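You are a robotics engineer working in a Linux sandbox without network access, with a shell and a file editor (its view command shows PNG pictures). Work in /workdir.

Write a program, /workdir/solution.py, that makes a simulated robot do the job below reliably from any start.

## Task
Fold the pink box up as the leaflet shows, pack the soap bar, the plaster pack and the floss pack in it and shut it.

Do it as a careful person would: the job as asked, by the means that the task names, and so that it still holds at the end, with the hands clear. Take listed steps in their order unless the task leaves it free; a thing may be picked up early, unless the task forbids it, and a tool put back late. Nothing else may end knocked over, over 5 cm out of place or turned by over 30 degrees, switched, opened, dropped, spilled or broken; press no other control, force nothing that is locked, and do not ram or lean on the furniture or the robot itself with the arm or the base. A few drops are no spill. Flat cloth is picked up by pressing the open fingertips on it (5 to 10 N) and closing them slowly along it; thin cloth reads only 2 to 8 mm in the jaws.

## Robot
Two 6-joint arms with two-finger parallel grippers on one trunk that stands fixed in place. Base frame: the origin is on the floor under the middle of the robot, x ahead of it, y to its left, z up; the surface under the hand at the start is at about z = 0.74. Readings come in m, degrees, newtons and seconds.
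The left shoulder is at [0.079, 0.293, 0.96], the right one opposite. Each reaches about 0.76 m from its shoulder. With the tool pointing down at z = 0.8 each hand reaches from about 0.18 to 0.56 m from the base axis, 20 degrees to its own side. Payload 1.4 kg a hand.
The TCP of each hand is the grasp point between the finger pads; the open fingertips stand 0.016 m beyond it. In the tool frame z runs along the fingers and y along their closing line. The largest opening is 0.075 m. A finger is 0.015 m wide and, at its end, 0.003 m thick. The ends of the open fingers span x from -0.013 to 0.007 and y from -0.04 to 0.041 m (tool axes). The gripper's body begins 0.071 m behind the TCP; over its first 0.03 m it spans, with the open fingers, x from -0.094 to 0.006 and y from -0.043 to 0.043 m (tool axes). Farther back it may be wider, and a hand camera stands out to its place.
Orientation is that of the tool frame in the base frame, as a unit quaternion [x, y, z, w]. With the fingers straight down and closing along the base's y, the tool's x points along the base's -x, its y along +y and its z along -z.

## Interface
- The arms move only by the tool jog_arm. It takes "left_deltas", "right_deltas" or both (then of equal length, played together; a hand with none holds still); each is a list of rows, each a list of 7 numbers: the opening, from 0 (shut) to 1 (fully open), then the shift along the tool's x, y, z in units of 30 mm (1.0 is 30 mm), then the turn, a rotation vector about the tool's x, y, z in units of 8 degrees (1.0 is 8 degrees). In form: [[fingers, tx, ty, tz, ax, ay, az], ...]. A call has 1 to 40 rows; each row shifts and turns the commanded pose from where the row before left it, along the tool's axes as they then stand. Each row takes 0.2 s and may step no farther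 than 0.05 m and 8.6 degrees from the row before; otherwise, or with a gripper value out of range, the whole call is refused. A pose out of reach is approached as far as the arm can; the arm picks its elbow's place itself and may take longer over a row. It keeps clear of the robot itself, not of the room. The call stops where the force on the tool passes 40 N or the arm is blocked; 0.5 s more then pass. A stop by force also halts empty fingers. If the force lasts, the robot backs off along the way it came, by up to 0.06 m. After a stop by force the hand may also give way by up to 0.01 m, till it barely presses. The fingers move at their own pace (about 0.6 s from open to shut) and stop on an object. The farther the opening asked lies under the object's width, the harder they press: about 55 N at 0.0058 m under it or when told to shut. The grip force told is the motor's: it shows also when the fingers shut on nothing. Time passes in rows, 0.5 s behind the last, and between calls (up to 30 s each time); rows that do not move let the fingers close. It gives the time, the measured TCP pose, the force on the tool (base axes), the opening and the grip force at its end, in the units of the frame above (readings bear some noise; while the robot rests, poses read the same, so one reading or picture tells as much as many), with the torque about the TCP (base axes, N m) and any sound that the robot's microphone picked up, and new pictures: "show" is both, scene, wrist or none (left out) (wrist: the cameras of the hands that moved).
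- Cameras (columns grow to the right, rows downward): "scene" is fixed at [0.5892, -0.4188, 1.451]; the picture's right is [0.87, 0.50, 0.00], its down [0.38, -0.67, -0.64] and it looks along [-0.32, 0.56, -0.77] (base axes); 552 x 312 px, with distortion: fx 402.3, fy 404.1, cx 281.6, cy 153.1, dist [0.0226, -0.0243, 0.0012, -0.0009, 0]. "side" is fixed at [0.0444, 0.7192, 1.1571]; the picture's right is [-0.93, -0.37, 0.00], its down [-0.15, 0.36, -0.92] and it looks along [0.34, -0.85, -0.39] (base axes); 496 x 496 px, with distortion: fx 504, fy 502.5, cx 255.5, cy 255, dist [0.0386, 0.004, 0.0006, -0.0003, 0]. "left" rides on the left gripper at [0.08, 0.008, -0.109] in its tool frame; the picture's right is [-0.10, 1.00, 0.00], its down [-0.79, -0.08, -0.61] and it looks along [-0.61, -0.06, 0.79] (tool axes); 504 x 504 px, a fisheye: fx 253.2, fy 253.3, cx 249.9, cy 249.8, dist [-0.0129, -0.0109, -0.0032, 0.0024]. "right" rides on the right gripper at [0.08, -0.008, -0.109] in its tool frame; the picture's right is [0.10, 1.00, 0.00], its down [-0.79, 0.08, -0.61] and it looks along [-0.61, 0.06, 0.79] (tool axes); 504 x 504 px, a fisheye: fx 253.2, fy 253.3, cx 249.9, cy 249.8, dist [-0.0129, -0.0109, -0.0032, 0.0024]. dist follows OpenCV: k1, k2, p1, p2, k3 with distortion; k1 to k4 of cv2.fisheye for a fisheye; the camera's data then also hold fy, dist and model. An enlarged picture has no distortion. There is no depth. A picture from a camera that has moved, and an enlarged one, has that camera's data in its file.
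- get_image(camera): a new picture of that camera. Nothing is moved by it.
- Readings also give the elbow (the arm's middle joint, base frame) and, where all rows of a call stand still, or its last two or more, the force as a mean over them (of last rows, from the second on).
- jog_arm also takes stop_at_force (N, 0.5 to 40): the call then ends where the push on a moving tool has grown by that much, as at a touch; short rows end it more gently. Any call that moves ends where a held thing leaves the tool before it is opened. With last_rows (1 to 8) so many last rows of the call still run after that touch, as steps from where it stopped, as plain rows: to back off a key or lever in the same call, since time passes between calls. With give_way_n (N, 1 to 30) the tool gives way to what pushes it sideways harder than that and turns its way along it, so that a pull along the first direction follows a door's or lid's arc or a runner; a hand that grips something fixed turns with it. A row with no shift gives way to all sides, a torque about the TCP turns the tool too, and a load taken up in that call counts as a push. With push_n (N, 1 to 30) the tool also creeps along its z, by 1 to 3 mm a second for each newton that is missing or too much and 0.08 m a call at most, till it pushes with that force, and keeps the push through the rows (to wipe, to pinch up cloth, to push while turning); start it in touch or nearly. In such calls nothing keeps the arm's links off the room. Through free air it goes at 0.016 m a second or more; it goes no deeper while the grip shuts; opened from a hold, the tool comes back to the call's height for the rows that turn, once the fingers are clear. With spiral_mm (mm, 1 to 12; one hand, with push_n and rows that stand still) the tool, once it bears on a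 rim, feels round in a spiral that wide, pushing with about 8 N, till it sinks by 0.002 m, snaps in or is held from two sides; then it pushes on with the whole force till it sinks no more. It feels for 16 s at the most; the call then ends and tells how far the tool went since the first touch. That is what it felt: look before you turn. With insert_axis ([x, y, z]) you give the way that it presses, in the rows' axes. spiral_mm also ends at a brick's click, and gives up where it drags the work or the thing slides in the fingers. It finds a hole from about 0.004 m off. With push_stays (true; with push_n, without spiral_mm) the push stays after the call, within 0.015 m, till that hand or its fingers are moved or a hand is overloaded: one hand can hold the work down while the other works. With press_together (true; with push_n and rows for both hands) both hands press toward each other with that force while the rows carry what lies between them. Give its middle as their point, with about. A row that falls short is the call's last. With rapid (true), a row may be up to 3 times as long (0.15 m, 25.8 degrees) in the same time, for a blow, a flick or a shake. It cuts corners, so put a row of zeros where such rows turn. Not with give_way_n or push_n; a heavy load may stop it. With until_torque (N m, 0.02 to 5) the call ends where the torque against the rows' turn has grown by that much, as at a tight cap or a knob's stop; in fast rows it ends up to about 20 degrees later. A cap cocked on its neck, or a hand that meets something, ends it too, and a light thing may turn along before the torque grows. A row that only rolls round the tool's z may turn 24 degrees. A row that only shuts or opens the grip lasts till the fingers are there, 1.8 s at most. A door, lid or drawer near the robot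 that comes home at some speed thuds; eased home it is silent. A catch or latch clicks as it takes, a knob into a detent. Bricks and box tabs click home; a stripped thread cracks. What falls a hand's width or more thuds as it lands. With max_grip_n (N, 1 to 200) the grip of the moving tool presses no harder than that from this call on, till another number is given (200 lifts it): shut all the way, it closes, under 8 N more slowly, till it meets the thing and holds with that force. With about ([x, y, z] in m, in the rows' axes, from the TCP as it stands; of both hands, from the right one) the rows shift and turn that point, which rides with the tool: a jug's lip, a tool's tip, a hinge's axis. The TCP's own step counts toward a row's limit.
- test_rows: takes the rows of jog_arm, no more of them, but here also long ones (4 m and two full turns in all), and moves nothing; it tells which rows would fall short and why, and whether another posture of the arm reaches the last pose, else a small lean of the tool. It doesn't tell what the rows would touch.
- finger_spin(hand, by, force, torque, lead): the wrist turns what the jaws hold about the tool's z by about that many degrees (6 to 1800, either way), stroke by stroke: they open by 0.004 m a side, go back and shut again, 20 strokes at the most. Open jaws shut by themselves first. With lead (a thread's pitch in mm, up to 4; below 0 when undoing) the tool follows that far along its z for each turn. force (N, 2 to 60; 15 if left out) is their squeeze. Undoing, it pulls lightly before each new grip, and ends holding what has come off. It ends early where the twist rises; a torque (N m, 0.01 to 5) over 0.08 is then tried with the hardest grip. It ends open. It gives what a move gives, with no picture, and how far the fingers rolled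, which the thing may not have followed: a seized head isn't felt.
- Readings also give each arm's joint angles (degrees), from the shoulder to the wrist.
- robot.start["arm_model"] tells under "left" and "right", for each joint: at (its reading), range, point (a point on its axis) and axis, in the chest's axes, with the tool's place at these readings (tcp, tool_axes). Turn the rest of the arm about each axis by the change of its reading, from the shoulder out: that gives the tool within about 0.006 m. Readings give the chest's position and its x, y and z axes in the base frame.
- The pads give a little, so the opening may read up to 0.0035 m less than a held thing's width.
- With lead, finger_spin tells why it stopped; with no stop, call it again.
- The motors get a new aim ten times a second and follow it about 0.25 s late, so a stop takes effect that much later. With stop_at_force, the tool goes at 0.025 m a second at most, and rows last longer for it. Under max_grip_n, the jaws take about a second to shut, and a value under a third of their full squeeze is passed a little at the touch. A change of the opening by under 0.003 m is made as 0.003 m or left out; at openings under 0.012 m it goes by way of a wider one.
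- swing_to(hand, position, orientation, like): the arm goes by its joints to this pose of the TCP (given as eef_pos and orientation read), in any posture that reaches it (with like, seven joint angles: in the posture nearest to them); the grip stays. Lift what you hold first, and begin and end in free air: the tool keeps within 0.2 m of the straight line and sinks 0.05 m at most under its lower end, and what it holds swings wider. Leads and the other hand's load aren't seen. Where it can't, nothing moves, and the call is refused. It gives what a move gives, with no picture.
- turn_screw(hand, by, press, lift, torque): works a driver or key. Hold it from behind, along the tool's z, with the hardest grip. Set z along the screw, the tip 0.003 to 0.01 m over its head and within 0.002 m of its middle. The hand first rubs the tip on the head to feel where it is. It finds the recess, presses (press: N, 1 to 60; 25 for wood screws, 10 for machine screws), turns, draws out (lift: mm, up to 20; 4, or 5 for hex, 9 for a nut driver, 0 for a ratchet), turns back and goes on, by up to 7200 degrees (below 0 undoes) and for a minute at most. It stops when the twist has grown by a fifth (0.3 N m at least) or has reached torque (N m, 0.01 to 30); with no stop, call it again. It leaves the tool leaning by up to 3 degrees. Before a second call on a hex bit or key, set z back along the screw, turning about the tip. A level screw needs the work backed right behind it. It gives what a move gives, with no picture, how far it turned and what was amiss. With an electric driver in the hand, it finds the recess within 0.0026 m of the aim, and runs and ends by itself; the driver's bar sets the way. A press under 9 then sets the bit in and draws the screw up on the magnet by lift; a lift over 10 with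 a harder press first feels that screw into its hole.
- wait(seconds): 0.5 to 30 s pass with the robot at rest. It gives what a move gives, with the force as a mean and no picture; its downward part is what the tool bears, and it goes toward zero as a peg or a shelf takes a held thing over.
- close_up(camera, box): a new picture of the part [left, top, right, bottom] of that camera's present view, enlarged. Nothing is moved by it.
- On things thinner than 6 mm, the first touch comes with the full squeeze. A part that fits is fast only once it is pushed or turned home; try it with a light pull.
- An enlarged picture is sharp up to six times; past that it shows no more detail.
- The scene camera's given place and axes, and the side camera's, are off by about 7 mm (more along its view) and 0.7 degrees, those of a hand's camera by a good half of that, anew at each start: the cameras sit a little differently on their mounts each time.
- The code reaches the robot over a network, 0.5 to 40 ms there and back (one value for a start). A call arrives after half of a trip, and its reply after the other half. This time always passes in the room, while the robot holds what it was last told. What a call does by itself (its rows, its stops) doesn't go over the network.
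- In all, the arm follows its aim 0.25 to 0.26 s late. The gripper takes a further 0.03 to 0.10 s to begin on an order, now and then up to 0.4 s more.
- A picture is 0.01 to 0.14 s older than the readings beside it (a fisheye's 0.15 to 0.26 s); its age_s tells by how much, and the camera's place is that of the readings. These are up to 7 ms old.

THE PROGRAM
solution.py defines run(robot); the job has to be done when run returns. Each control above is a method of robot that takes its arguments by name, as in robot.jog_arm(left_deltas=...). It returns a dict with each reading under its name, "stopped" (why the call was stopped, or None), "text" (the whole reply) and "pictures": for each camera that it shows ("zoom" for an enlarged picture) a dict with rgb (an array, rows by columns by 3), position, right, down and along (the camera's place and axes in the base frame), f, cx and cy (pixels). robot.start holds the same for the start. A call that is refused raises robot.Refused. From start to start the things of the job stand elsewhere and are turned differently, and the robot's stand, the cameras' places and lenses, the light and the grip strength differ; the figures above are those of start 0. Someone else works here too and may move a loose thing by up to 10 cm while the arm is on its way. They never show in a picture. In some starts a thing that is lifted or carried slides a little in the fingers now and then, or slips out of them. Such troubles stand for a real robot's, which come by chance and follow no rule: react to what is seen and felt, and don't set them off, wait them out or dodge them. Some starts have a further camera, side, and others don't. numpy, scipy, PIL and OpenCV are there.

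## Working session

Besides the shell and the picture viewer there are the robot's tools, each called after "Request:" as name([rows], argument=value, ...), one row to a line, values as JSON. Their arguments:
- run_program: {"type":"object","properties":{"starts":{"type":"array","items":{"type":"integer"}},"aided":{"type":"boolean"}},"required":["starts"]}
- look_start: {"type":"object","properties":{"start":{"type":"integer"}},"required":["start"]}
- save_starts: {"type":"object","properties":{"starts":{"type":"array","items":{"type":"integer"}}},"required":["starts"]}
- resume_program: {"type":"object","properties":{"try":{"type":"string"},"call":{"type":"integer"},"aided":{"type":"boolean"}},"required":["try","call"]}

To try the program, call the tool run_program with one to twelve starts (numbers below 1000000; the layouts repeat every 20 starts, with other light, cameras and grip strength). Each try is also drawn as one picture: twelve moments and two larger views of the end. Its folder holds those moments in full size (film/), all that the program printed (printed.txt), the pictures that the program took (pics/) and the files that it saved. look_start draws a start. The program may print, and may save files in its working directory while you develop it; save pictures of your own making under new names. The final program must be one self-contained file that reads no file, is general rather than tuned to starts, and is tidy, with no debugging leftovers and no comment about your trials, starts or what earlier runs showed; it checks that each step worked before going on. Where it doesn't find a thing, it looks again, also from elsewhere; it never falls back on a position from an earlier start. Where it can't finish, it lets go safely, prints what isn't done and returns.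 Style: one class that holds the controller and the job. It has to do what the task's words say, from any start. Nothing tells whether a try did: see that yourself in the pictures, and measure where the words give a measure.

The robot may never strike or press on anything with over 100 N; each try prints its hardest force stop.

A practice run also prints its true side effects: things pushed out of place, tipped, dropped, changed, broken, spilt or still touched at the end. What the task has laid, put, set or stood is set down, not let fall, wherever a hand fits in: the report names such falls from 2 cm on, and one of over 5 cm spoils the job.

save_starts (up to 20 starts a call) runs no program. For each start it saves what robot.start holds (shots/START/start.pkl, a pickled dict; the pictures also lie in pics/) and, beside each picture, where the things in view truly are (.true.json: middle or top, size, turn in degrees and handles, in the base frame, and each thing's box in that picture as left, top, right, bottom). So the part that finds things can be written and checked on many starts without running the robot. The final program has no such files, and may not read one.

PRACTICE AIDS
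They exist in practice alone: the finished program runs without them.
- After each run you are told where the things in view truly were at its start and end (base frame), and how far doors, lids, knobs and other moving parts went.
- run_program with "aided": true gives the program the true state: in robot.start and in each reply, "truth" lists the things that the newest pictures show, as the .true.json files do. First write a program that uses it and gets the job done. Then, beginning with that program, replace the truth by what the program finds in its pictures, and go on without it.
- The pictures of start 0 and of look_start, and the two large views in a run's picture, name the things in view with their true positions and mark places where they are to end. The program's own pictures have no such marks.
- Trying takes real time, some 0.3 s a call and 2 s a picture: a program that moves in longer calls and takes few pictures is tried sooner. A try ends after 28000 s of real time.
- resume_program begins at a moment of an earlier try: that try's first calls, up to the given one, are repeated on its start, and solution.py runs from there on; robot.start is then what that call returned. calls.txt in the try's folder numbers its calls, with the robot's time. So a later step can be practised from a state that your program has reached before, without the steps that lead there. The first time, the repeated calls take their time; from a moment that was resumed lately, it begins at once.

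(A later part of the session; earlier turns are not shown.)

Request:
run_program(starts=[1,2,3,4,6,8,10,11,13,15], aided=true)

```text
start 1: the program ran to its end; ended at 60 s after 39 calls; force stops 0; side effects: none; picture: runs/050_start1/film.png
truly, at the start (base frame, m): pink box middle [0.3, 0.032, 0.741], turned 161.0 degrees; soap bar middle [0.501, 0.209, 0.75], turned -96.0 degrees; pink box inside top [0.299, 0.03, 0.743], turned 161.0 degrees; plaster pack middle [0.493, -0.046, 0.749], turned -54.0 degrees; floss pack middle [0.444, -0.157, 0.749], turned -81.0 degrees; pink box front wall middle [0.334, 0.132, 0.741], turned to -0.0 degrees (shut 90.0, open 0.0); pink box wall top middle [0.343, 0.159, 0.741], turned to -0.0 degrees (shut 90.0, open 0.0); pink box inner wall middle [0.352, 0.185, 0.741], turned to 0.0 degrees (shut 90.0, open 0.0); pink box left back ear middle [0.371, -0.104, 0.741], turned to 0.0 degrees (shut 90.0, open 0.0); pink box right front ear middle [0.229, 0.169, 0.741], turned to -0.0 degrees (shut 90.0, open 0.0); pink box left lid wing middle [0.328, -0.2, 0.741], turned to 0.0 degrees (shut 90.0, open 0.0); pink box back wall middle [0.266, -0.069, 0.741], turned to -0.0 degrees (shut 90.0, open 0.0); pink box lid middle [0.233, -0.164, 0.741], turned to 0.0 degrees (shut 90.0, open 0.0); pink box right side middle [0.194, 0.068, 0.741], turned to 0.0 degrees (shut 90.0, open 0.0); pink box left front ear middle [0.439, 0.098, 0.741], turned to -0.0 degrees (shut 90.0, open 0.0); pink box lid flap middle [0.202, -0.256, 0.741], turned to 0.0 degrees (shut 90.0, open 0.0)
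truly, at the end (base frame, m): pink box middle [0.3, 0.032, 0.741], turned 161.0 degrees; soap bar middle [0.501, 0.209, 0.75], turned -96.0 degrees; pink box inside top [0.299, 0.03, 0.743], turned 161.0 degrees; plaster pack middle [0.493, -0.046, 0.749], turned -54.0 degrees; floss pack middle [0.444, -0.157, 0.749], turned -81.0 degrees; thread guard middle [0.323, -0.387, 0.756], turned 0.0 degrees; thread guard middle [0.237, -0.387, 0.762], turned 0.0 degrees; guard board middle [0.28, -0.43, 0.752], turned -90.0 degrees; thread guard middle [0.323, -0.473, 0.756], turned 0.0 degrees; thread guard middle [0.237, -0.473, 0.762], turned 0.0 degrees; spare wheel middle [0.44, -0.37, 0.752], turned 0.0 degrees; pink box lid flap middle [0.202, -0.256, 0.741], turned to 0.0 degrees (shut 90.0, open 0.0); pink box left lid wing middle [0.328, -0.2, 0.741], turned to 0.0 degrees (shut 90.0, open 0.0); pink box inner wall middle [0.352, 0.185, 0.741], turned to 0.0 degrees (shut 90.0, open 0.0); spare wheel middle [0.44, -0.495, 0.752], turned 0.0 degrees; pink box right front ear middle [0.229, 0.169, 0.741], turned to -0.0 degrees (shut 90.0, open 0.0)
truly, parts that move: pink box front wall turns from 90 (shut) to 0 (open) degrees: -0 at the start, -0 to -0 on the way, -0 at the end; pink box wall top turns from 90 (shut) to 0 (open) degrees: -0 at the start, -0 to -0 on the way, -0 at the end; pink box inner wall turns from 90 (shut) to 0 (open) degrees: 0 at the start, 0 to 0 on the way, 0 at the end; pink box left back ear turns from 90 (shut) to 0 (open) degrees: 0 at the start, 0 to 0 on the way, 0 at the end; pink box right front ear turns from 90 (shut) to 0 (open) degrees: -0 at the start, -0 to -0 on the way, -0 at the end; pink box left lid wing turns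 from 90 (shut) to 0 (open) degrees: 0 at the start, 0 to 0 on the way, 0 at the end; pink box back wall turns from 90 (shut) to 0 (open) degrees: -0 at the start, -0 to -0 on the way, -0 at the end; pink box lid turns from 90 (shut) to 0 (open) degrees: 0 at the start, 0 to 0 on the way, 0 at the end

start 2: the program ran to its end; ended at 63 s after 39 calls; force stops 0; side effects: none; picture: runs/050_start2/film.png
truly, at the start (base frame, m): pink box middle [0.304, -0.175, 0.741], turned 6.0 degrees; soap bar middle [0.504, 0.048, 0.75], turned -94.0 degrees; pink box inside top [0.304, -0.174, 0.743], turned 6.0 degrees; plaster pack middle [0.5, -0.296, 0.749], turned 111.0 degrees; floss pack middle [0.489, -0.121, 0.749], turned -79.0 degrees; pink box lid middle [0.284, 0.031, 0.741], turned to 0.0 degrees (shut 90.0, open 0.0); pink box front wall middle [0.315, -0.281, 0.741], turned to -0.0 degrees (shut 90.0, open 0.0); pink box wall top middle [0.317, -0.309, 0.741], turned to -0.0 degrees (shut 90.0, open 0.0); pink box back wall middle [0.294, -0.07, 0.741], turned to -0.0 degrees (shut 90.0, open 0.0); pink box left lid wing middle [0.184, 0.024, 0.741], turned to 0.0 degrees (shut 90.0, open 0.0); pink box inner wall middle [0.32, -0.336, 0.741], turned to 0.0 degrees (shut 90.0, open 0.0); pink box left front ear middle [0.204, -0.293, 0.741], turned to -0.0 degrees (shut 90.0, open 0.0); pink box lid flap middle [0.275, 0.127, 0.741], turned to 0.0 degrees (shut 90.0, open 0.0); pink box right front ear middle [0.425, -0.271, 0.741], turned to -0.0 degrees (shut 90.0, open 0.0); pink box right lid wing middle [0.384, 0.044, 0.741], turned to 0.0 degrees (shut 90.0, open 0.0); pink box left back ear middle [0.184, -0.081, 0.741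], turned to 0.0 degrees (shut 90.0, open 0.0)
truly, at the end (base frame, m): pink box middle [0.304, -0.175, 0.741], turned 6.0 degrees; soap bar middle [0.504, 0.048, 0.75], turned -94.0 degrees; pink box inside top [0.304, -0.174, 0.743], turned 6.0 degrees; plaster pack middle [0.5, -0.296, 0.749], turned 111.0 degrees; floss pack middle [0.489, -0.121, 0.749], turned -79.0 degrees; pink box inner wall middle [0.32, -0.336, 0.741], turned to 0.0 degrees (shut 90.0, open 0.0); pink box wall top middle [0.317, -0.309, 0.741], turned to -0.0 degrees (shut 90.0, open 0.0); pink box front wall middle [0.315, -0.281, 0.741], turned to -0.0 degrees (shut 90.0, open 0.0); thread guard middle [0.323, -0.487, 0.756], turned 0.0 degrees; thread guard middle [0.237, -0.487, 0.762], turned 0.0 degrees; pink box left front ear middle [0.204, -0.293, 0.741], turned to -0.0 degrees (shut 90.0, open 0.0); pink box right front ear middle [0.425, -0.271, 0.741], turned to -0.0 degrees (shut 90.0, open 0.0); guard board middle [0.28, -0.53, 0.752], turned -90.0 degrees; spare wheel middle [0.44, -0.47, 0.752], turned 0.0 degrees; pink box left side middle [0.194, -0.186, 0.741], turned to 0.0 degrees (shut 90.0, open 0.0); thread guard middle [0.323, -0.573, 0.756], turned 0.0 degrees
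truly, parts that move: pink box lid turns from 90 (shut) to 0 (open) degrees: 0 at the start, 0 to 0 on the way, 0 at the end; pink box front wall turns from 90 (shut) to 0 (open) degrees: -0 at the start, -0 to -0 on the way, -0 at the end; pink box wall top turns from 90 (shut) to 0 (open) degrees: -0 at the start, -0 to -0 on the way, -0 at the end; pink box back wall turns from 90 (shut) to 0 (open) degrees: -0 at the start, -0 to -0 on the way, -0 at the end; pink box left lid wing turns from 90 (shut) to 0 (open) degrees: 0 at the start, 0 to 0 on the way, 0 at the end; pink box inner wall turns from 90 (shut) to 0 (open) degrees: 0 at the start, 0 to 0 on the way, 0 at the end; pink box left front ear turns from 90 (shut) to 0 (open) degrees: -0 at the start, -0 to -0 on the way, -0 at the end; pink box lid flap turns from 90 (shut) to 0 (open) degrees: 0 at the start, 0 to 0 on the way, 0 at the end

start 3: the program ran to its end; ended at 60 s after 39 calls; force stops 0; side effects: none; picture: runs/050_start3/film.png
truly, at the start (base frame, m): pink box middle [0.285, 0.048, 0.741], turned -9.0 degrees; soap bar middle [0.502, 0.144, 0.75], turned -87.0 degrees; pink box inside top [0.286, 0.05, 0.743], turned -9.0 degrees; plaster pack middle [0.475, -0.045, 0.749], turned -83.0 degrees; floss pack middle [0.43, -0.157, 0.749], turned -116.0 degrees; pink box right lid wing middle [0.418, 0.24, 0.741], turned to 0.0 degrees (shut 90.0, open 0.0); pink box right back ear middle [0.411, 0.135, 0.741], turned to 0.0 degrees (shut 90.0, open 0.0); pink box back wall middle [0.302, 0.153, 0.741], turned to -0.0 degrees (shut 90.0, open 0.0); pink box lid middle [0.318, 0.253, 0.741], turned to 0.0 degrees (shut 90.0, open 0.0); pink box right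 front ear middle [0.378, -0.075, 0.741], turned to -0.0 degrees (shut 90.0, open 0.0); pink box inner wall middle [0.26, -0.111, 0.741], turned to 0.0 degrees (shut 90.0, open 0.0); pink box wall top middle [0.264, -0.084, 0.741], turned to -0.0 degrees (shut 90.0, open 0.0); pink box front wall middle [0.269, -0.057, 0.741], turned to -0.0 degrees (shut 90.0, open 0.0); pink box right side middle [0.395, 0.031, 0.741], turned to 0.0 degrees (shut 90.0, open 0.0); pink box lid flap middle [0.333, 0.348, 0.741], turned to 0.0 degrees (shut 90.0, open 0.0); pink box left lid wing middle [0.218, 0.272, 0.741], turned to 0.0 degrees (shut 90.0, open 0.0)
truly, at the end (base frame, m): pink box middle [0.285, 0.048, 0.741], turned -9.0 degrees; soap bar middle [0.502, 0.144, 0.75], turned -87.0 degrees; pink box inside top [0.286, 0.05, 0.743], turned -9.0 degrees; plaster pack middle [0.475, -0.045, 0.749], turned -83.0 degrees; floss pack middle [0.43, -0.157, 0.749], turned -116.0 degrees; thread guard middle [0.237, -0.387, 0.762], turned 0.0 degrees; thread guard middle [0.323, -0.387, 0.756], turned 0.0 degrees; pink box lid flap middle [0.333, 0.348, 0.741], turned to 0.0 degrees (shut 90.0, open 0.0); guard board middle [0.28, -0.43, 0.752], turned -90.0 degrees; thread guard middle [0.237, -0.473, 0.762], turned 0.0 degrees; thread guard middle [0.323, -0.473, 0.756], turned 0.0 degrees; pink box lid middle [0.318, 0.253, 0.741], turned to 0.0 degrees (shut 90.0, open 0.0); pink box left lid wing middle [0.218, 0.272, 0.741], turned to 0.0 degrees (shut 90.0, open 0.0); spare wheel middle [0.44, -0.37, 0.752], turned 0.0 degrees; pink box right lid wing middle [0.418, 0.24, 0.741], turned to 0.0 degrees (shut 90.0, open 0.0); spare wheel middle [0.44, -0.495, 0.752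], turned 0.0 degrees
truly, parts that move: pink box right lid wing turns from 90 (shut) to 0 (open) degrees: 0 at the start, 0 to 0 on the way, 0 at the end; pink box right back ear turns from 90 (shut) to 0 (open) degrees: 0 at the start, 0 to 0 on the way, 0 at the end; pink box back wall turns from 90 (shut) to 0 (open) degrees: -0 at the start, -0 to -0 on the way, -0 at the end; pink box lid turns from 90 (shut) to 0 (open) degrees: 0 at the start, 0 to 0 on the way, 0 at the end; pink box right front ear turns from 90 (shut) to 0 (open) degrees: -0 at the start, -0 to -0 on the way, -0 at the end; pink box inner wall turns from 90 (shut) to 0 (open) degrees: 0 at the start, 0 to 0 on the way, 0 at the end; pink box wall top turns from 90 (shut) to 0 (open) degrees: -0 at the start, -0 to -0 on the way, -0 at the end; pink box front wall turns from 90 (shut) to 0 (open) degrees: -0 at the start, -0 to -0 on the way, -0 at the end

start 4: the program ran to its end; ended at 61 s after 39 calls; force stops 0; side effects: none; picture: runs/050_start4/film.png
truly, at the start (base frame, m): pink box middle [0.481, -0.008, 0.741], turned 10.0 degrees; soap bar middle [0.652, 0.114, 0.75], turned -86.0 degrees; pink box inside top [0.48, -0.007, 0.743], turned 10.0 degrees; plaster pack middle [0.661, 0.0, 0.749], turned -90.0 degrees; floss pack middle [0.661, -0.11, 0.749], turned -88.0 degrees; pink box left front ear middle [0.389, -0.133, 0.741], turned to -0.0 degrees (shut 90.0, open 0.0); pink box left side middle [0.371, -0.027, 0.741], turned to 0.0 degrees (shut 90.0, open 0.0); pink box front wall middle [0.499, -0.113, 0.741], turned to -0.0 degrees (shut 90.0, open 0.0); pink box left back ear middle [0.354, 0.077, 0.741], turned to 0.0 degrees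 (shut 90.0, open 0.0); pink box wall top middle [0.503, -0.141, 0.741], turned to -0.0 degrees (shut 90.0, open 0.0); pink box inner wall middle [0.508, -0.168, 0.741], turned to 0.0 degrees (shut 90.0, open 0.0); pink box left lid wing middle [0.346, 0.182, 0.741], turned to 0.0 degrees (shut 90.0, open 0.0); pink box back wall middle [0.463, 0.096, 0.741], turned to -0.0 degrees (shut 90.0, open 0.0); pink box lid middle [0.446, 0.196, 0.741], turned to 0.0 degrees (shut 90.0, open 0.0); pink box right front ear middle [0.608, -0.096, 0.741], turned to -0.0 degrees (shut 90.0, open 0.0); pink box right side middle [0.59, 0.01, 0.741], turned to 0.0 degrees (shut 90.0, open 0.0)
truly, at the end (base frame, m): pink box middle [0.481, -0.008, 0.741], turned 10.0 degrees; soap bar middle [0.652, 0.114, 0.75], turned -86.0 degrees; pink box inside top [0.48, -0.007, 0.743], turned 10.0 degrees; plaster pack middle [0.661, 0.0, 0.749], turned -90.0 degrees; floss pack middle [0.661, -0.11, 0.749], turned -88.0 degrees; thread guard middle [0.387, -0.437, 0.762], turned 0.0 degrees; pink box lid flap middle [0.43, 0.291, 0.741], turned to 0.0 degrees (shut 90.0, open 0.0); thread guard middle [0.387, -0.523, 0.762], turned 0.0 degrees; guard board middle [0.43, -0.48, 0.752], turned -90.0 degrees; pink box left lid wing middle [0.346, 0.182, 0.741], turned to 0.0 degrees (shut 90.0, open 0.0); thread guard middle [0.473, -0.437, 0.756], turned 0.0 degrees; pink box lid middle [0.446, 0.196, 0.741], turned to 0.0 degrees (shut 90.0, open 0.0); thread guard middle [0.473, -0.523, 0.756], turned 0.0 degrees; pink box left front ear middle [0.389, -0.133, 0.741], turned to -0.0 degrees (shut 90.0, open 0.0); pink box left back ear middle [0.354, 0.077, 0.741], turned to 0.0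 degrees (shut 90.0, open 0.0); pink box right lid wing middle [0.545, 0.216, 0.741], turned to 0.0 degrees (shut 90.0, open 0.0)
truly, parts that move: pink box left front ear turns from 90 (shut) to 0 (open) degrees: -0 at the start, -0 to -0 on the way, -0 at the end; pink box left side turns from 90 (shut) to 0 (open) degrees: 0 at the start, 0 to 0 on the way, 0 at the end; pink box front wall turns from 90 (shut) to 0 (open) degrees: -0 at the start, -0 to -0 on the way, -0 at the end; pink box left back ear turns from 90 (shut) to 0 (open) degrees: 0 at the start, 0 to 0 on the way, 0 at the end; pink box wall top turns from 90 (shut) to 0 (open) degrees: -0 at the start, -0 to -0 on the way, -0 at the end; pink box inner wall turns from 90 (shut) to 0 (open) degrees: 0 at the start, 0 to 0 on the way, 0 at the end; pink box left lid wing turns from 90 (shut) to 0 (open) degrees: 0 at the start, 0 to 0 on the way, 0 at the end; pink box back wall turns from 90 (shut) to 0 (open) degrees: -0 at the start, -0 to -0 on the way, -0 at the end

start 6: the program ran to its end; ended at 61 s after 39 calls; force stops 0; side effects: none; picture: runs/050_start6/film.png
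truly, at the start (base frame, m): pink box middle [0.288, 0.081, 0.741], turned 23.0 degrees; soap bar middle [0.502, 0.191, 0.75], turned -96.0 degrees; pink box inside top [0.287, 0.083, 0.743], turned 23.0 degrees; plaster pack middle [0.505, 0.039, 0.749], turned -98.0 degrees; floss pack middle [0.453, -0.12, 0.749], turned -66.0 degrees; pink box inner wall middle [0.352, -0.067, 0.741], turned to -0.0 degrees (shut 90.0, open 0.0); pink box wall top middle [0.341, -0.042, 0.741], turned to -0.0 degrees (shut 90.0, open 0.0); pink box front wall middle [0.33, -0.016, 0.741], turned to -0.0 degrees (shut 90.0, open 0.0); pink box left front ear middle [0.229, -0.061, 0.741], turned to -0.0 degrees (shut 90.0, open 0.0); pink box right front ear middle [0.432, 0.027, 0.741], turned to -0.0 degrees (shut 90.0, open 0.0); pink box back wall middle [0.245, 0.179, 0.741], turned to -0.0 degrees (shut 90.0, open 0.0); pink box right back ear middle [0.347, 0.222, 0.741], turned to 0.0 degrees (shut 90.0, open 0.0); pink box left side middle [0.186, 0.037, 0.741], turned to 0.0 degrees (shut 90.0, open 0.0); pink box right side middle [0.39, 0.126, 0.741], turned to 0.0 degrees (shut 90.0, open 0.0); pink box lid middle [0.205, 0.271, 0.741], turned to -0.0 degrees (shut 90.0, open 0.0); pink box left back ear middle [0.144, 0.134, 0.741], turned to 0.0 degrees (shut 90.0, open 0.0)
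truly, at the end (base frame, m): pink box middle [0.288, 0.081, 0.741], turned 23.0 degrees; soap bar middle [0.502, 0.191, 0.75], turned -96.0 degrees; pink box inside top [0.287, 0.083, 0.743], turned 23.0 degrees; plaster pack middle [0.505, 0.039, 0.749], turned -98.0 degrees; floss pack middle [0.453, -0.12, 0.749], turned -66.0 degrees; thread guard middle [0.323, -0.387, 0.756], turned 0.0 degrees; thread guard middle [0.237, -0.387, 0.762], turned 0.0 degrees; pink box right lid wing middle [0.297, 0.315, 0.741], turned to 0.0 degrees (shut 90.0, open 0.0); guard board middle [0.28, -0.43, 0.752], turned -90.0 degrees; thread guard middle [0.323, -0.473, 0.756], turned 0.0 degrees; thread guard middle [0.237, -0.473, 0.762], turned 0.0 degrees; spare wheel middle [0.44, -0.37, 0.752], turned 0.0 degrees; pink box lid middle [0.205, 0.271, 0.741], turned to -0.0 degrees (shut 90.0, open 0.0); pink box lid flap middle [0.167, 0.36, 0.741], turned to 0.0 degrees (shut 90.0, open 0.0); pink box right back ear middle [0.347, 0.222, 0.741], turned to 0.0 degrees (shut 90.0, open 0.0); spare wheel middle [0.44, -0.495, 0.752], turned 0.0 degrees
truly, parts that move: pink box inner wall turns from 90 (shut) to 0 (open) degrees: -0 at the start, -0 to -0 on the way, -0 at the end; pink box wall top turns from 90 (shut) to 0 (open) degrees: -0 at the start, -0 to -0 on the way, -0 at the end; pink box front wall turns from 90 (shut) to 0 (open) degrees: -0 at the start, -0 to -0 on the way, -0 at the end; pink box left front ear turns from 90 (shut) to 0 (open) degrees: -0 at the start, -0 to -0 on the way, -0 at the end; pink box right front ear turns from 90 (shut) to 0 (open) degrees: -0 at the start, -0 to -0 on the way, -0 at the end; pink box back wall turns from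 90 (shut) to 0 (open) degrees: -0 at the start, -0 to -0 on the way, -0 at the end; pink box right back ear turns from 90 (shut) to 0 (open) degrees: 0 at the start, 0 to 0 on the way, 0 at the end; pink box left side turns from 90 (shut) to 0 (open) degrees: 0 at the start, 0 to 0 on the way, 0 at the end

start 8: the program ran to its end; ended at 61 s after 39 calls; force stops 0; side effects: none; picture: runs/050_start8/film.png
truly, at the start (base frame, m): pink box middle [0.388, 0.067, 0.741], turned -7.0 degrees; soap bar middle [0.6, 0.198, 0.75], turned -83.0 degrees; pink box inside top [0.388, 0.069, 0.743], turned -7.0 degrees; plaster pack middle [0.589, 0.036, 0.749], turned -93.0 degrees; floss pack middle [0.52, -0.118, 0.749], turned 55.0 degrees; pink box inner wall middle [0.37, -0.093, 0.741], turned to 0.0 degrees (shut 90.0, open 0.0); pink box wall top middle [0.373, -0.066, 0.741], turned to -0.0 degrees (shut 90.0, open 0.0); pink box front wall middle [0.376, -0.038, 0.741], turned to -0.0 degrees (shut 90.0, open 0.0); pink box left front ear middle [0.265, -0.027, 0.741], turned to -0.0 degrees (shut 90.0, open 0.0); pink box right front ear middle [0.486, -0.052, 0.741], turned to -0.0 degrees (shut 90.0, open 0.0); pink box left back ear middle [0.29, 0.185, 0.741], turned to 0.0 degrees (shut 90.0, open 0.0); pink box left side middle [0.278, 0.08, 0.741], turned to 0.0 degrees (shut 90.0, open 0.0); pink box left lid wing middle [0.312, 0.288, 0.741], turned to 0.0 degrees (shut 90.0, open 0.0); pink box back wall middle [0.4, 0.173, 0.741], turned to -0.0 degrees (shut 90.0, open 0.0); pink box lid middle [0.412, 0.273, 0.741], turned to 0.0 degrees (shut 90.0, open 0.0); pink box right side middle [0.498, 0.055, 0.741],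 turned to 0.0 degrees (shut 90.0, open 0.0)
truly, at the end (base frame, m): pink box middle [0.388, 0.067, 0.741], turned -7.0 degrees; soap bar middle [0.6, 0.198, 0.75], turned -83.0 degrees; pink box inside top [0.388, 0.069, 0.743], turned -7.0 degrees; plaster pack middle [0.589, 0.036, 0.749], turned -93.0 degrees; floss pack middle [0.52, -0.118, 0.749], turned 55.0 degrees; thread guard middle [0.337, -0.387, 0.762], turned 0.0 degrees; pink box left lid wing middle [0.312, 0.288, 0.741], turned to 0.0 degrees (shut 90.0, open 0.0); thread guard middle [0.337, -0.473, 0.762], turned 0.0 degrees; guard board middle [0.38, -0.43, 0.752], turned -90.0 degrees; thread guard middle [0.423, -0.387, 0.756], turned 0.0 degrees; pink box lid flap middle [0.423, 0.369, 0.741], turned to 0.0 degrees (shut 90.0, open 0.0); pink box lid middle [0.412, 0.273, 0.741], turned to 0.0 degrees (shut 90.0, open 0.0); thread guard middle [0.423, -0.473, 0.756], turned 0.0 degrees; pink box left back ear middle [0.29, 0.185, 0.741], turned to 0.0 degrees (shut 90.0, open 0.0); pink box back wall middle [0.4, 0.173, 0.741], turned to -0.0 degrees (shut 90.0, open 0.0); pink box right lid wing middle [0.512, 0.265, 0.741], turned to 0.0 degrees (shut 90.0, open 0.0)
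truly, parts that move: pink box inner wall turns from 90 (shut) to 0 (open) degrees: 0 at the start, 0 to 0 on the way, 0 at the end; pink box wall top turns from 90 (shut) to 0 (open) degrees: -0 at the start, -0 to -0 on the way, -0 at the end; pink box front wall turns from 90 (shut) to 0 (open) degrees: -0 at the start, -0 to -0 on the way, -0 at the end; pink box left front ear turns from 90 (shut) to 0 (open) degrees: -0 at the start, -0 to -0 on the way, -0 at the end; pink box right front ear turns from 90 (shut) to 0 (open) degrees: -0 at the start, -0 to -0 on the way, -0 at the end; pink box left back ear turns from 90 (shut) to 0 (open) degrees: 0 at the start, 0 to 0 on the way, 0 at the end; pink box left side turns from 90 (shut) to 0 (open) degrees: 0 at the start, 0 to 0 on the way, 0 at the end; pink box left lid wing turns from 90 (shut) to 0 (open) degrees: 0 at the start, 0 to 0 on the way, 0 at the end

start 10: the program ran to its end; ended at 63 s after 39 calls; force stops 0; side effects: none; picture: runs/050_start10/film.png
truly, at the start (base frame, m): pink box middle [0.356, -0.039, 0.741], turned 28.0 degrees; soap bar middle [0.549, 0.044, 0.75], turned -102.0 degrees; pink box inside top [0.356, -0.038, 0.743], turned 28.0 degrees; plaster pack middle [0.561, -0.1, 0.749], turned -90.0 degrees; floss pack middle [0.492, -0.272, 0.749], turned 1.0 degrees; pink box left front ear middle [0.309, -0.186, 0.741], turned to -0.0 degrees (shut 90.0, open 0.0); pink box inner wall middle [0.432, -0.182, 0.741], turned to -0.0 degrees (shut 90.0, open 0.0); pink box wall top middle [0.419, -0.158, 0.741], turned to -0.0 degrees (shut 90.0, open 0.0); pink box back wall middle [0.306, 0.054, 0.741], turned to -0.0 degrees (shut 90.0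, open 0.0); pink box lid middle [0.259, 0.144, 0.741], turned to -0.0 degrees (shut 90.0, open 0.0); pink box front wall middle [0.406, -0.133, 0.741], turned to -0.0 degrees (shut 90.0, open 0.0); pink box left back ear middle [0.209, 0.002, 0.741], turned to 0.0 degrees (shut 90.0, open 0.0); pink box left lid wing middle [0.168, 0.099, 0.741], turned to 0.0 degrees (shut 90.0, open 0.0); pink box right lid wing middle [0.346, 0.194, 0.741], turned to 0.0 degrees (shut 90.0, open 0.0); pink box right back ear middle [0.405, 0.106, 0.741], turned to 0.0 degrees (shut 90.0, open 0.0); pink box lid flap middle [0.214, 0.229, 0.741], turned to 0.0 degrees (shut 90.0, open 0.0)
truly, at the end (base frame, m): pink box middle [0.356, -0.039, 0.741], turned 28.0 degrees; soap bar middle [0.549, 0.044, 0.75], turned -102.0 degrees; pink box inside top [0.356, -0.038, 0.743], turned 28.0 degrees; plaster pack middle [0.561, -0.1, 0.749], turned -90.0 degrees; floss pack middle [0.492, -0.272, 0.749], turned 1.0 degrees; pink box lid flap middle [0.214, 0.229, 0.741], turned to 0.0 degrees (shut 90.0, open 0.0); thread guard middle [0.287, -0.537, 0.762], turned 0.0 degrees; pink box left front ear middle [0.309, -0.186, 0.741], turned to -0.0 degrees (shut 90.0, open 0.0); thread guard middle [0.373, -0.537, 0.756], turned 0.0 degrees; pink box right lid wing middle [0.346, 0.194, 0.741], turned to 0.0 degrees (shut 90.0, open 0.0); teal t-shirt middle [0.445, 0.513, 0.762], its own corners (two of the hem, then the upper outer ends) [[0.389, 0.467, 0.756], [0.392, 0.499, 0.741], [0.448, 0.484, 0.741], [0.391, 0.616, 0.741]], the middle of its top edge [0.479, 0.528, 0.744], 23% lying open; pink box inner wall middle [0.432, -0.182, 0.741], turned to -0.0 degrees (shut 90.0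, open 0.0); guard board middle [0.33, -0.58, 0.752], turned -90.0 degrees; pink box lid middle [0.259, 0.144, 0.741], turned to -0.0 degrees (shut 90.0, open 0.0); pink box wall top middle [0.419, -0.158, 0.741], turned to -0.0 degrees (shut 90.0, open 0.0); spare wheel middle [0.49, -0.52, 0.752], turned 0.0 degrees
truly, parts that move: pink box left front ear turns from 90 (shut) to 0 (open) degrees: -0 at the start, -0 to -0 on the way, -0 at the end; pink box inner wall turns from 90 (shut) to 0 (open) degrees: -0 at the start, -0 to -0 on the way, -0 at the end; pink box wall top turns from 90 (shut) to 0 (open) degrees: -0 at the start, -0 to -0 on the way, -0 at the end; pink box back wall turns from 90 (shut) to 0 (open) degrees: -0 at the start, -0 to -0 on the way, -0 at the end; pink box lid turns from 90 (shut) to 0 (open) degrees: -0 at the start, -0 to -0 on the way, -0 at the end; pink box front wall turns from 90 (shut) to 0 (open) degrees: -0 at the start, -0 to -0 on the way, -0 at the end; pink box left back ear turns from 90 (shut) to 0 (open) degrees: 0 at the start, 0 to 0 on the way, 0 at the end; pink box left lid wing turns from 90 (shut) to 0 (open) degrees: 0 at the start, 0 to 0 on the way, 0 at the end

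start 11: the program ran to its end; ended at 60 s after 39 calls; force stops 0; side effects: none; picture: runs/050_start11/film.png
truly, at the start (base frame, m): pink box middle [0.471, 0.019, 0.741], turned 14.0 degrees; soap bar middle [0.65, 0.125, 0.75], turned -75.0 degrees; pink box inside top [0.471, 0.021, 0.743], turned 14.0 degrees; plaster pack middle [0.661, -0.05, 0.749], turned -90.0 degrees; floss pack middle [0.617, -0.254, 0.749], turned 51.0 degrees; pink box left front ear middle [0.389, -0.112, 0.741], turned to -0.0 degrees (shut 90.0, open 0.0); pink box inner wall middle [0.51, -0.138, 0.741], turned to 0.0 degrees (shut 90.0, open 0.0); pink box wall top middle [0.504, -0.111, 0.741], turned to -0.0 degrees (shut 90.0, open 0.0); pink box left side middle [0.363, -0.008, 0.741], turned to 0.0 degrees (shut 90.0, open 0.0); pink box front wall middle [0.497, -0.084, 0.741], turned to -0.0 degrees (shut 90.0, open 0.0); pink box left back ear middle [0.338, 0.095, 0.741], turned to 0.0 degrees (shut 90.0, open 0.0); pink box left lid wing middle [0.322, 0.199, 0.741], turned to 0.0 degrees (shut 90.0, open 0.0); pink box back wall middle [0.445, 0.122, 0.741], turned to -0.0 degrees (shut 90.0, open 0.0); pink box lid middle [0.421, 0.22, 0.741], turned to 0.0 degrees (shut 90.0, open 0.0); pink box lid flap middle [0.398, 0.314, 0.741], turned to 0.0 degrees (shut 90.0, open 0.0); pink box right front ear middle [0.605, -0.058, 0.741], turned to -0.0 degrees (shut 90.0, open 0.0)
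truly, at the end (base frame, m): pink box middle [0.471, 0.019, 0.741], turned 14.0 degrees; soap bar middle [0.65, 0.125, 0.75], turned -75.0 degrees; pink box inside top [0.471, 0.021, 0.743], turned 14.0 degrees; plaster pack middle [0.661, -0.05, 0.749], turned -90.0 degrees; floss pack middle [0.617, -0.254, 0.749], turned 51.0 degrees; pink box lid flap middle [0.398, 0.314, 0.741], turned to 0.0 degrees (shut 90.0, open 0.0); thread guard middle [0.387, -0.487, 0.762], turned 0.0 degrees; pink box left lid wing middle [0.322, 0.199, 0.741], turned to 0.0 degrees (shut 90.0, open 0.0); pink box lid middle [0.421, 0.22, 0.741], turned to 0.0 degrees (shut 90.0, open 0.0); thread guard middle [0.473, -0.487, 0.756], turned 0.0 degrees; guard board middle [0.43, -0.53, 0.752], turned -90.0 degrees; thread guard middle [0.387, -0.573, 0.762], turned 0.0 degrees; pink box right lid wing middle [0.518, 0.248, 0.741], turned to 0.0 degrees (shut 90.0, open 0.0); pink box left front ear middle [0.389, -0.112, 0.741], turned to -0.0 degrees (shut 90.0, open 0.0); thread guard middle [0.473, -0.573, 0.756], turned 0.0 degrees; pink box left back ear middle [0.338, 0.095, 0.741], turned to 0.0 degrees (shut 90.0, open 0.0)
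truly, parts that move: pink box left front ear turns from 90 (shut) to 0 (open) degrees: -0 at the start, -0 to -0 on the way, -0 at the end; pink box inner wall turns from 90 (shut) to 0 (open) degrees: 0 at the start, 0 to 0 on the way, 0 at the end; pink box wall top turns from 90 (shut) to 0 (open) degrees: -0 at the start, -0 to -0 on the way, -0 at the end; pink box left side turns from 90 (shut) to 0 (open) degrees: 0 at the start, 0 to 0 on the way, 0 at the end; pink box front wall turns from 90 (shut) to 0 (open) degrees: -0 at the start, -0 to -0 on the way, -0 at the end; pink box left back ear turns from 90 (shut) to 0 (open) degrees: 0 at the start, 0 to 0 on the way, 0 at the end; pink box left lid wing turns from 90 (shut) to 0 (open) degrees: 0 at the start, 0 to 0 on the way, 0 at the end; pink box back wall turns from 90 (shut) to 0 (open) degrees: -0 at the start, -0 to -0 on the way, -0 at the end

start 13: the program ran to its end; ended at 61 s after 39 calls; force stops 0; side effects: none; picture: runs/050_start13/film.png
truly, at the start (base frame, m): pink box middle [0.444, -0.187, 0.741], turned 15.0 degrees; soap bar middle [0.65, 0.018, 0.75], turned -101.0 degrees; pink box inside top [0.444, -0.185, 0.743], turned 15.0 degrees; plaster pack middle [0.644, 0.134, 0.749], turned 22.0 degrees; floss pack middle [0.633, -0.109, 0.749], turned -99.0 degrees; pink box left back ear middle [0.309, -0.115, 0.741], turned to 0.0 degrees (shut 90.0, open 0.0); pink box left side middle [0.337, -0.217, 0.741], turned to 0.0 degrees (shut 90.0, open 0.0); pink box back wall middle [0.416, -0.085, 0.741], turned to -0.0 degrees (shut 90.0, open 0.0); pink box left lid wing middle [0.291, -0.011, 0.741], turned to 0.0 degrees (shut 90.0,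 open 0.0); pink box left front ear middle [0.366, -0.32, 0.741], turned to -0.0 degrees (shut 90.0, open 0.0); pink box lid middle [0.389, 0.013, 0.741], turned to -0.0 degrees (shut 90.0, open 0.0); pink box front wall middle [0.472, -0.29, 0.741], turned to -0.0 degrees (shut 90.0, open 0.0); pink box wall top middle [0.48, -0.316, 0.741], turned to -0.0 degrees (shut 90.0, open 0.0); teal t-shirt middle [0.545, 0.513, 0.762], its own corners (two of the hem, then the upper outer ends) [[0.489, 0.467, 0.756], [0.492, 0.499, 0.741], [0.548, 0.484, 0.741], [0.491, 0.616, 0.741]], the middle of its top edge [0.579, 0.528, 0.744], 23% lying open; pink box right back ear middle [0.523, -0.056, 0.741], turned to 0.0 degrees (shut 90.0, open 0.0); pink box right side middle [0.551, -0.158, 0.741], turned to 0.0 degrees (shut 90.0, open 0.0)
truly, at the end (base frame, m): pink box middle [0.444, -0.187, 0.741], turned 15.0 degrees; soap bar middle [0.65, 0.018, 0.75], turned -101.0 degrees; pink box inside top [0.444, -0.185, 0.743], turned 15.0 degrees; plaster pack middle [0.644, 0.134, 0.749], turned 22.0 degrees; floss pack middle [0.633, -0.109, 0.749], turned -99.0 degrees; pink box left front ear middle [0.366, -0.32, 0.741], turned to -0.0 degrees (shut 90.0, open 0.0); pink box left side middle [0.337, -0.217, 0.741], turned to 0.0 degrees (shut 90.0, open 0.0); thread guard middle [0.387, -0.537, 0.762], turned 0.0 degrees; pink box wall top middle [0.48, -0.316, 0.741], turned to -0.0 degrees (shut 90.0, open 0.0); pink box front wall middle [0.472, -0.29, 0.741], turned to -0.0 degrees (shut 90.0, open 0.0); pink box inner wall middle [0.487, -0.343, 0.741], turned to -0.0 degrees (shut 90.0, open 0.0); pink box left back ear middle [0.309, -0.115, 0.741], turned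 to 0.0 degrees (shut 90.0, open 0.0); thread guard middle [0.473, -0.537, 0.756], turned 0.0 degrees; guard board middle [0.43, -0.58, 0.752], turned -90.0 degrees; thread guard middle [0.387, -0.623, 0.762], turned 0.0 degrees; pink box lid flap middle [0.363, 0.106, 0.741], turned to 0.0 degrees (shut 90.0, open 0.0)
truly, parts that move: pink box left back ear turns from 90 (shut) to 0 (open) degrees: 0 at the start, 0 to 0 on the way, 0 at the end; pink box left side turns from 90 (shut) to 0 (open) degrees: 0 at the start, 0 to 0 on the way, 0 at the end; pink box back wall turns from 90 (shut) to 0 (open) degrees: -0 at the start, -0 to -0 on the way, -0 at the end; pink box left lid wing turns from 90 (shut) to 0 (open) degrees: 0 at the start, 0 to 0 on the way, 0 at the end; pink box left front ear turns from 90 (shut) to 0 (open) degrees: -0 at the start, -0 to -0 on the way, -0 at the end; pink box lid turns from 90 (shut) to 0 (open) degrees: -0 at the start, -0 to -0 on the way, -0 at the end; pink box front wall turns from 90 (shut) to 0 (open) degrees: -0 at the start, -0 to -0 on the way, -0 at the end; pink box wall top turns from 90 (shut) to 0 (open) degrees: -0 at the start, -0 to -0 on the way, -0 at the end

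start 15: the program ran to its end; ended at 60 s after 39 calls; force stops 0; side effects: none; picture: runs/050_start15/film.png
truly, at the start (base frame, m): pink box middle [0.427, -0.083, 0.741], turned 4.0 degrees; soap bar middle [0.649, 0.071, 0.75], turned -92.0 degrees; pink box inside top [0.427, -0.081, 0.743], turned 4.0 degrees; plaster pack middle [0.625, -0.111, 0.749], turned -117.0 degrees; floss pack middle [0.577, -0.261, 0.749], turned -77.0 degrees; pink box left front ear middle [0.324, -0.197, 0.741], turned to -0.0 degrees (shut 90.0, open 0.0); pink box left lid wing middle [0.312, 0.12, 0.741], turned to 0.0 degrees (shut 90.0, open 0.0); pink box left back ear middle [0.309, 0.015, 0.741], turned to 0.0 degrees (shut 90.0, open 0.0); pink box front wall middle [0.434, -0.189, 0.741], turned to -0.0 degrees (shut 90.0, open 0.0); pink box wall top middle [0.436, -0.216, 0.741], turned to -0.0 degrees (shut 90.0, open 0.0); pink box lid middle [0.413, 0.124, 0.741], turned to 0.0 degrees (shut 90.0, open 0.0); pink box inner wall middle [0.438, -0.244, 0.741], turned to 0.0 degrees (shut 90.0, open 0.0); pink box left side middle [0.316, -0.09, 0.741], turned to 0.0 degrees (shut 90.0, open 0.0); pink box back wall middle [0.42, 0.023, 0.741], turned to -0.0 degrees (shut 90.0, open 0.0); pink box lid flap middle [0.406, 0.22, 0.741], turned to 0.0 degrees (shut 90.0, open 0.0); pink box right lid wing middle [0.513, 0.134, 0.741], turned to 0.0 degrees (shut 90.0, open 0.0)
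truly, at the end (base frame, m): pink box middle [0.427, -0.083, 0.741], turned 4.0 degrees; soap bar middle [0.649, 0.071, 0.75], turned -92.0 degrees; pink box inside top [0.427, -0.081, 0.743], turned 4.0 degrees; plaster pack middle [0.625, -0.111, 0.749], turned -117.0 degrees; floss pack middle [0.577, -0.261, 0.749], turned -77.0 degrees; pink box left front ear middle [0.324, -0.197, 0.741], turned to -0.0 degrees (shut 90.0, open 0.0); pink box lid flap middle [0.406, 0.22, 0.741], turned to 0.0 degrees (shut 90.0, open 0.0); thread guard middle [0.387, -0.537, 0.762], turned 0.0 degrees; pink box inner wall middle [0.438, -0.244, 0.741], turned to 0.0 degrees (shut 90.0, open 0.0); pink box wall top middle [0.436, -0.216, 0.741], turned to -0.0 degrees (shut 90.0, open 0.0); pink box front wall middle [0.434, -0.189, 0.741], turned to -0.0 degrees (shut 90.0, open 0.0); pink box left lid wing middle [0.312, 0.12, 0.741], turned to 0.0 degrees (shut 90.0, open 0.0); thread guard middle [0.473, -0.537, 0.756], turned 0.0 degrees; guard board middle [0.43, -0.58, 0.752], turned -90.0 degrees; pink box left side middle [0.316, -0.09, 0.741], turned to 0.0 degrees (shut 90.0, open 0.0); pink box lid middle [0.413, 0.124, 0.741], turned to 0.0 degrees (shut 90.0, open 0.0)
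truly, parts that move: pink box left front ear turns from 90 (shut) to 0 (open) degrees: -0 at the start, -0 to -0 on the way, -0 at the end; pink box left lid wing turns from 90 (shut) to 0 (open) degrees: 0 at the start, 0 to 0 on the way, 0 at the end; pink box left back ear turns from 90 (shut) to 0 (open) degrees: 0 at the start, 0 to 0 on the way, 0 at the end; pink box front wall turns from 90 (shut) to 0 (open) degrees: -0 at the start, -0 to -0 on the way, -0 at the end; pink box wall top turns from 90 (shut) to 0 (open) degrees: -0 at the start, -0 to -0 on the way, -0 at the end; pink box lid turns from 90 (shut) to 0 (open) degrees: 0 at the start, 0 to 0 on the way, 0 at the end; pink box inner wall turns from 90 (shut) to 0 (open) degrees: 0 at the start, 0 to 0 on the way, 0 at the end; pink box left side turns from 90 (shut) to 0 (open) degrees: 0 at the start, 0 to 0 on the way, 0 at the end
```

```bash
cd /workdir; for d in $(ls -d runs/* | tail -10); do echo $d $(grep -c look $d/printed.txt); grep -v '^ *$' $d/printed.txt | sed -n '1p;10p;14p' | cut -c1-150; grep -i 'fail\|error' $d/printed.txt; done
```

```text
runs/050_start1 14
   look #9 right calibrate: err[-2.8  0.8  0. ] 0.7 hand[-4.3 -2.5 -2.9]
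   look #28 left calibrate: err[-3.6  1.7  0. ] 0.4 hand[-0.6 -0.2 -0.8]
   look #38 right look_down: err[-4.   1.2  0. ] 0.4 hand[-0.6  0.5  0.2]
runs/050_start10 14
   look #9 left calibrate: err[9.5 0.9 0. ] 2.0 hand[ 3.7 -3.9  1.8]
   look #28 right calibrate: err[-3.5 -7.4  0. ] -1.2 hand[-0.7 -0.2 -0.2]
   look #38 right look_down: err[-2.8 -7.9  0. ] -1.2 hand[-0.9  0.3 -0.9]
runs/050_start11 14
   look #9 left calibrate: err[-6.2 -7.1  0. ] 0.5 hand[-5.6 -4.  -2.1]
   look #28 right calibrate: err[-2.2 -0.8  0. ] -0.1 hand[ 0.3 -0.1 -0.5]
   look #38 right look_down: err[-1.7 -1.   0. ] -0.2 hand[-0.9  0.8 -1.2]
runs/050_start13 14
   look #9 left calibrate: err[12.6  2.5  0. ] 0.6 hand[ 7.4 -5.1  3.9]
   look #28 right calibrate: err[ 2.3 -7.4  0. ] -0.8 hand[-0.7 -0.1 -0.1]
   look #38 right look_down: err[ 2.5 -7.5  0. ] -0.9 hand[ 0.3 -0.7  0.1]
runs/050_start15 14
   look #9 left calibrate: err[4.2 1.6 0. ] 0.4 hand[ 2.1  1.3 -1.7]
   look #28 right calibrate: err[ 1.3 -1.6  0. ] -0.3 hand[ 0.5 -0.1  0.2]
   look #38 right look_down: err[ 1.5 -2.5  0. ] -0.3 hand[-0.5  0.2 -0.9]
runs/050_start2 14
   look #9 left calibrate: err[ 3.9 -2.6  0. ] 0.9 hand[-3.7 -6.  -0.5]
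   look #28 right calibrate: err[ 2.2 -3.7  0. ] -0.6 hand[-0.   0.9 -0. ]
   look #38 right look_down: err[ 2.9 -3.4  0. ] -1.0 hand[-0.9  1.6 -0.8]
runs/050_start3 14
   look #9 left calibrate: err[5.5 2.3 0. ] 2.9 hand[ 3.3  5.3 -1.5]
   look #28 right calibrate: err[4.2 7.  0. ] 1.2 hand[ 0.9  0.6 -0.2]
   look #38 right look_down: err[3.9 6.8 0. ] 1.2 hand[-0.4  0.5  0.4]
runs/050_start4 14
   look #9 left calibrate: err[-4.1  2.2  0. ] -4.3 hand[-1.6  3.  -2.8]
   look #28 right calibrate: err[0.3 4.3 0. ] 0.1 hand[-1.7 -0.4 -2.3]
   look #38 right look_down: err[1.1 4.2 0. ] 0.2 hand[-0.7  0.4 -3.4]
runs/050_start6 14
   look #9 left calibrate: err[0.5 5.1 0. ] -0.7 hand[ 3.   6.3 -0. ]
   look #28 right calibrate: err[-5.5  1.3  0. ] -0.2 hand[ 0.7 -0.2  0.2]
   look #38 right look_down: err[-4.9  0.9  0. ] -0.1 hand[-0.5  0.8 -0.2]
runs/050_start8 14
   look #9 left calibrate: err[-7.7  4.4  0. ] 1.0 hand[-8.7 13.5 -5.9]
   look #28 right calibrate: err[-8.   7.1  0. ] 1.8 hand[ 0.2 -0.  -0.1]
   look #38 right look_down: err[-7.7  6.8  0. ] 1.8 hand[-0.2  0.7 -0.2]
```

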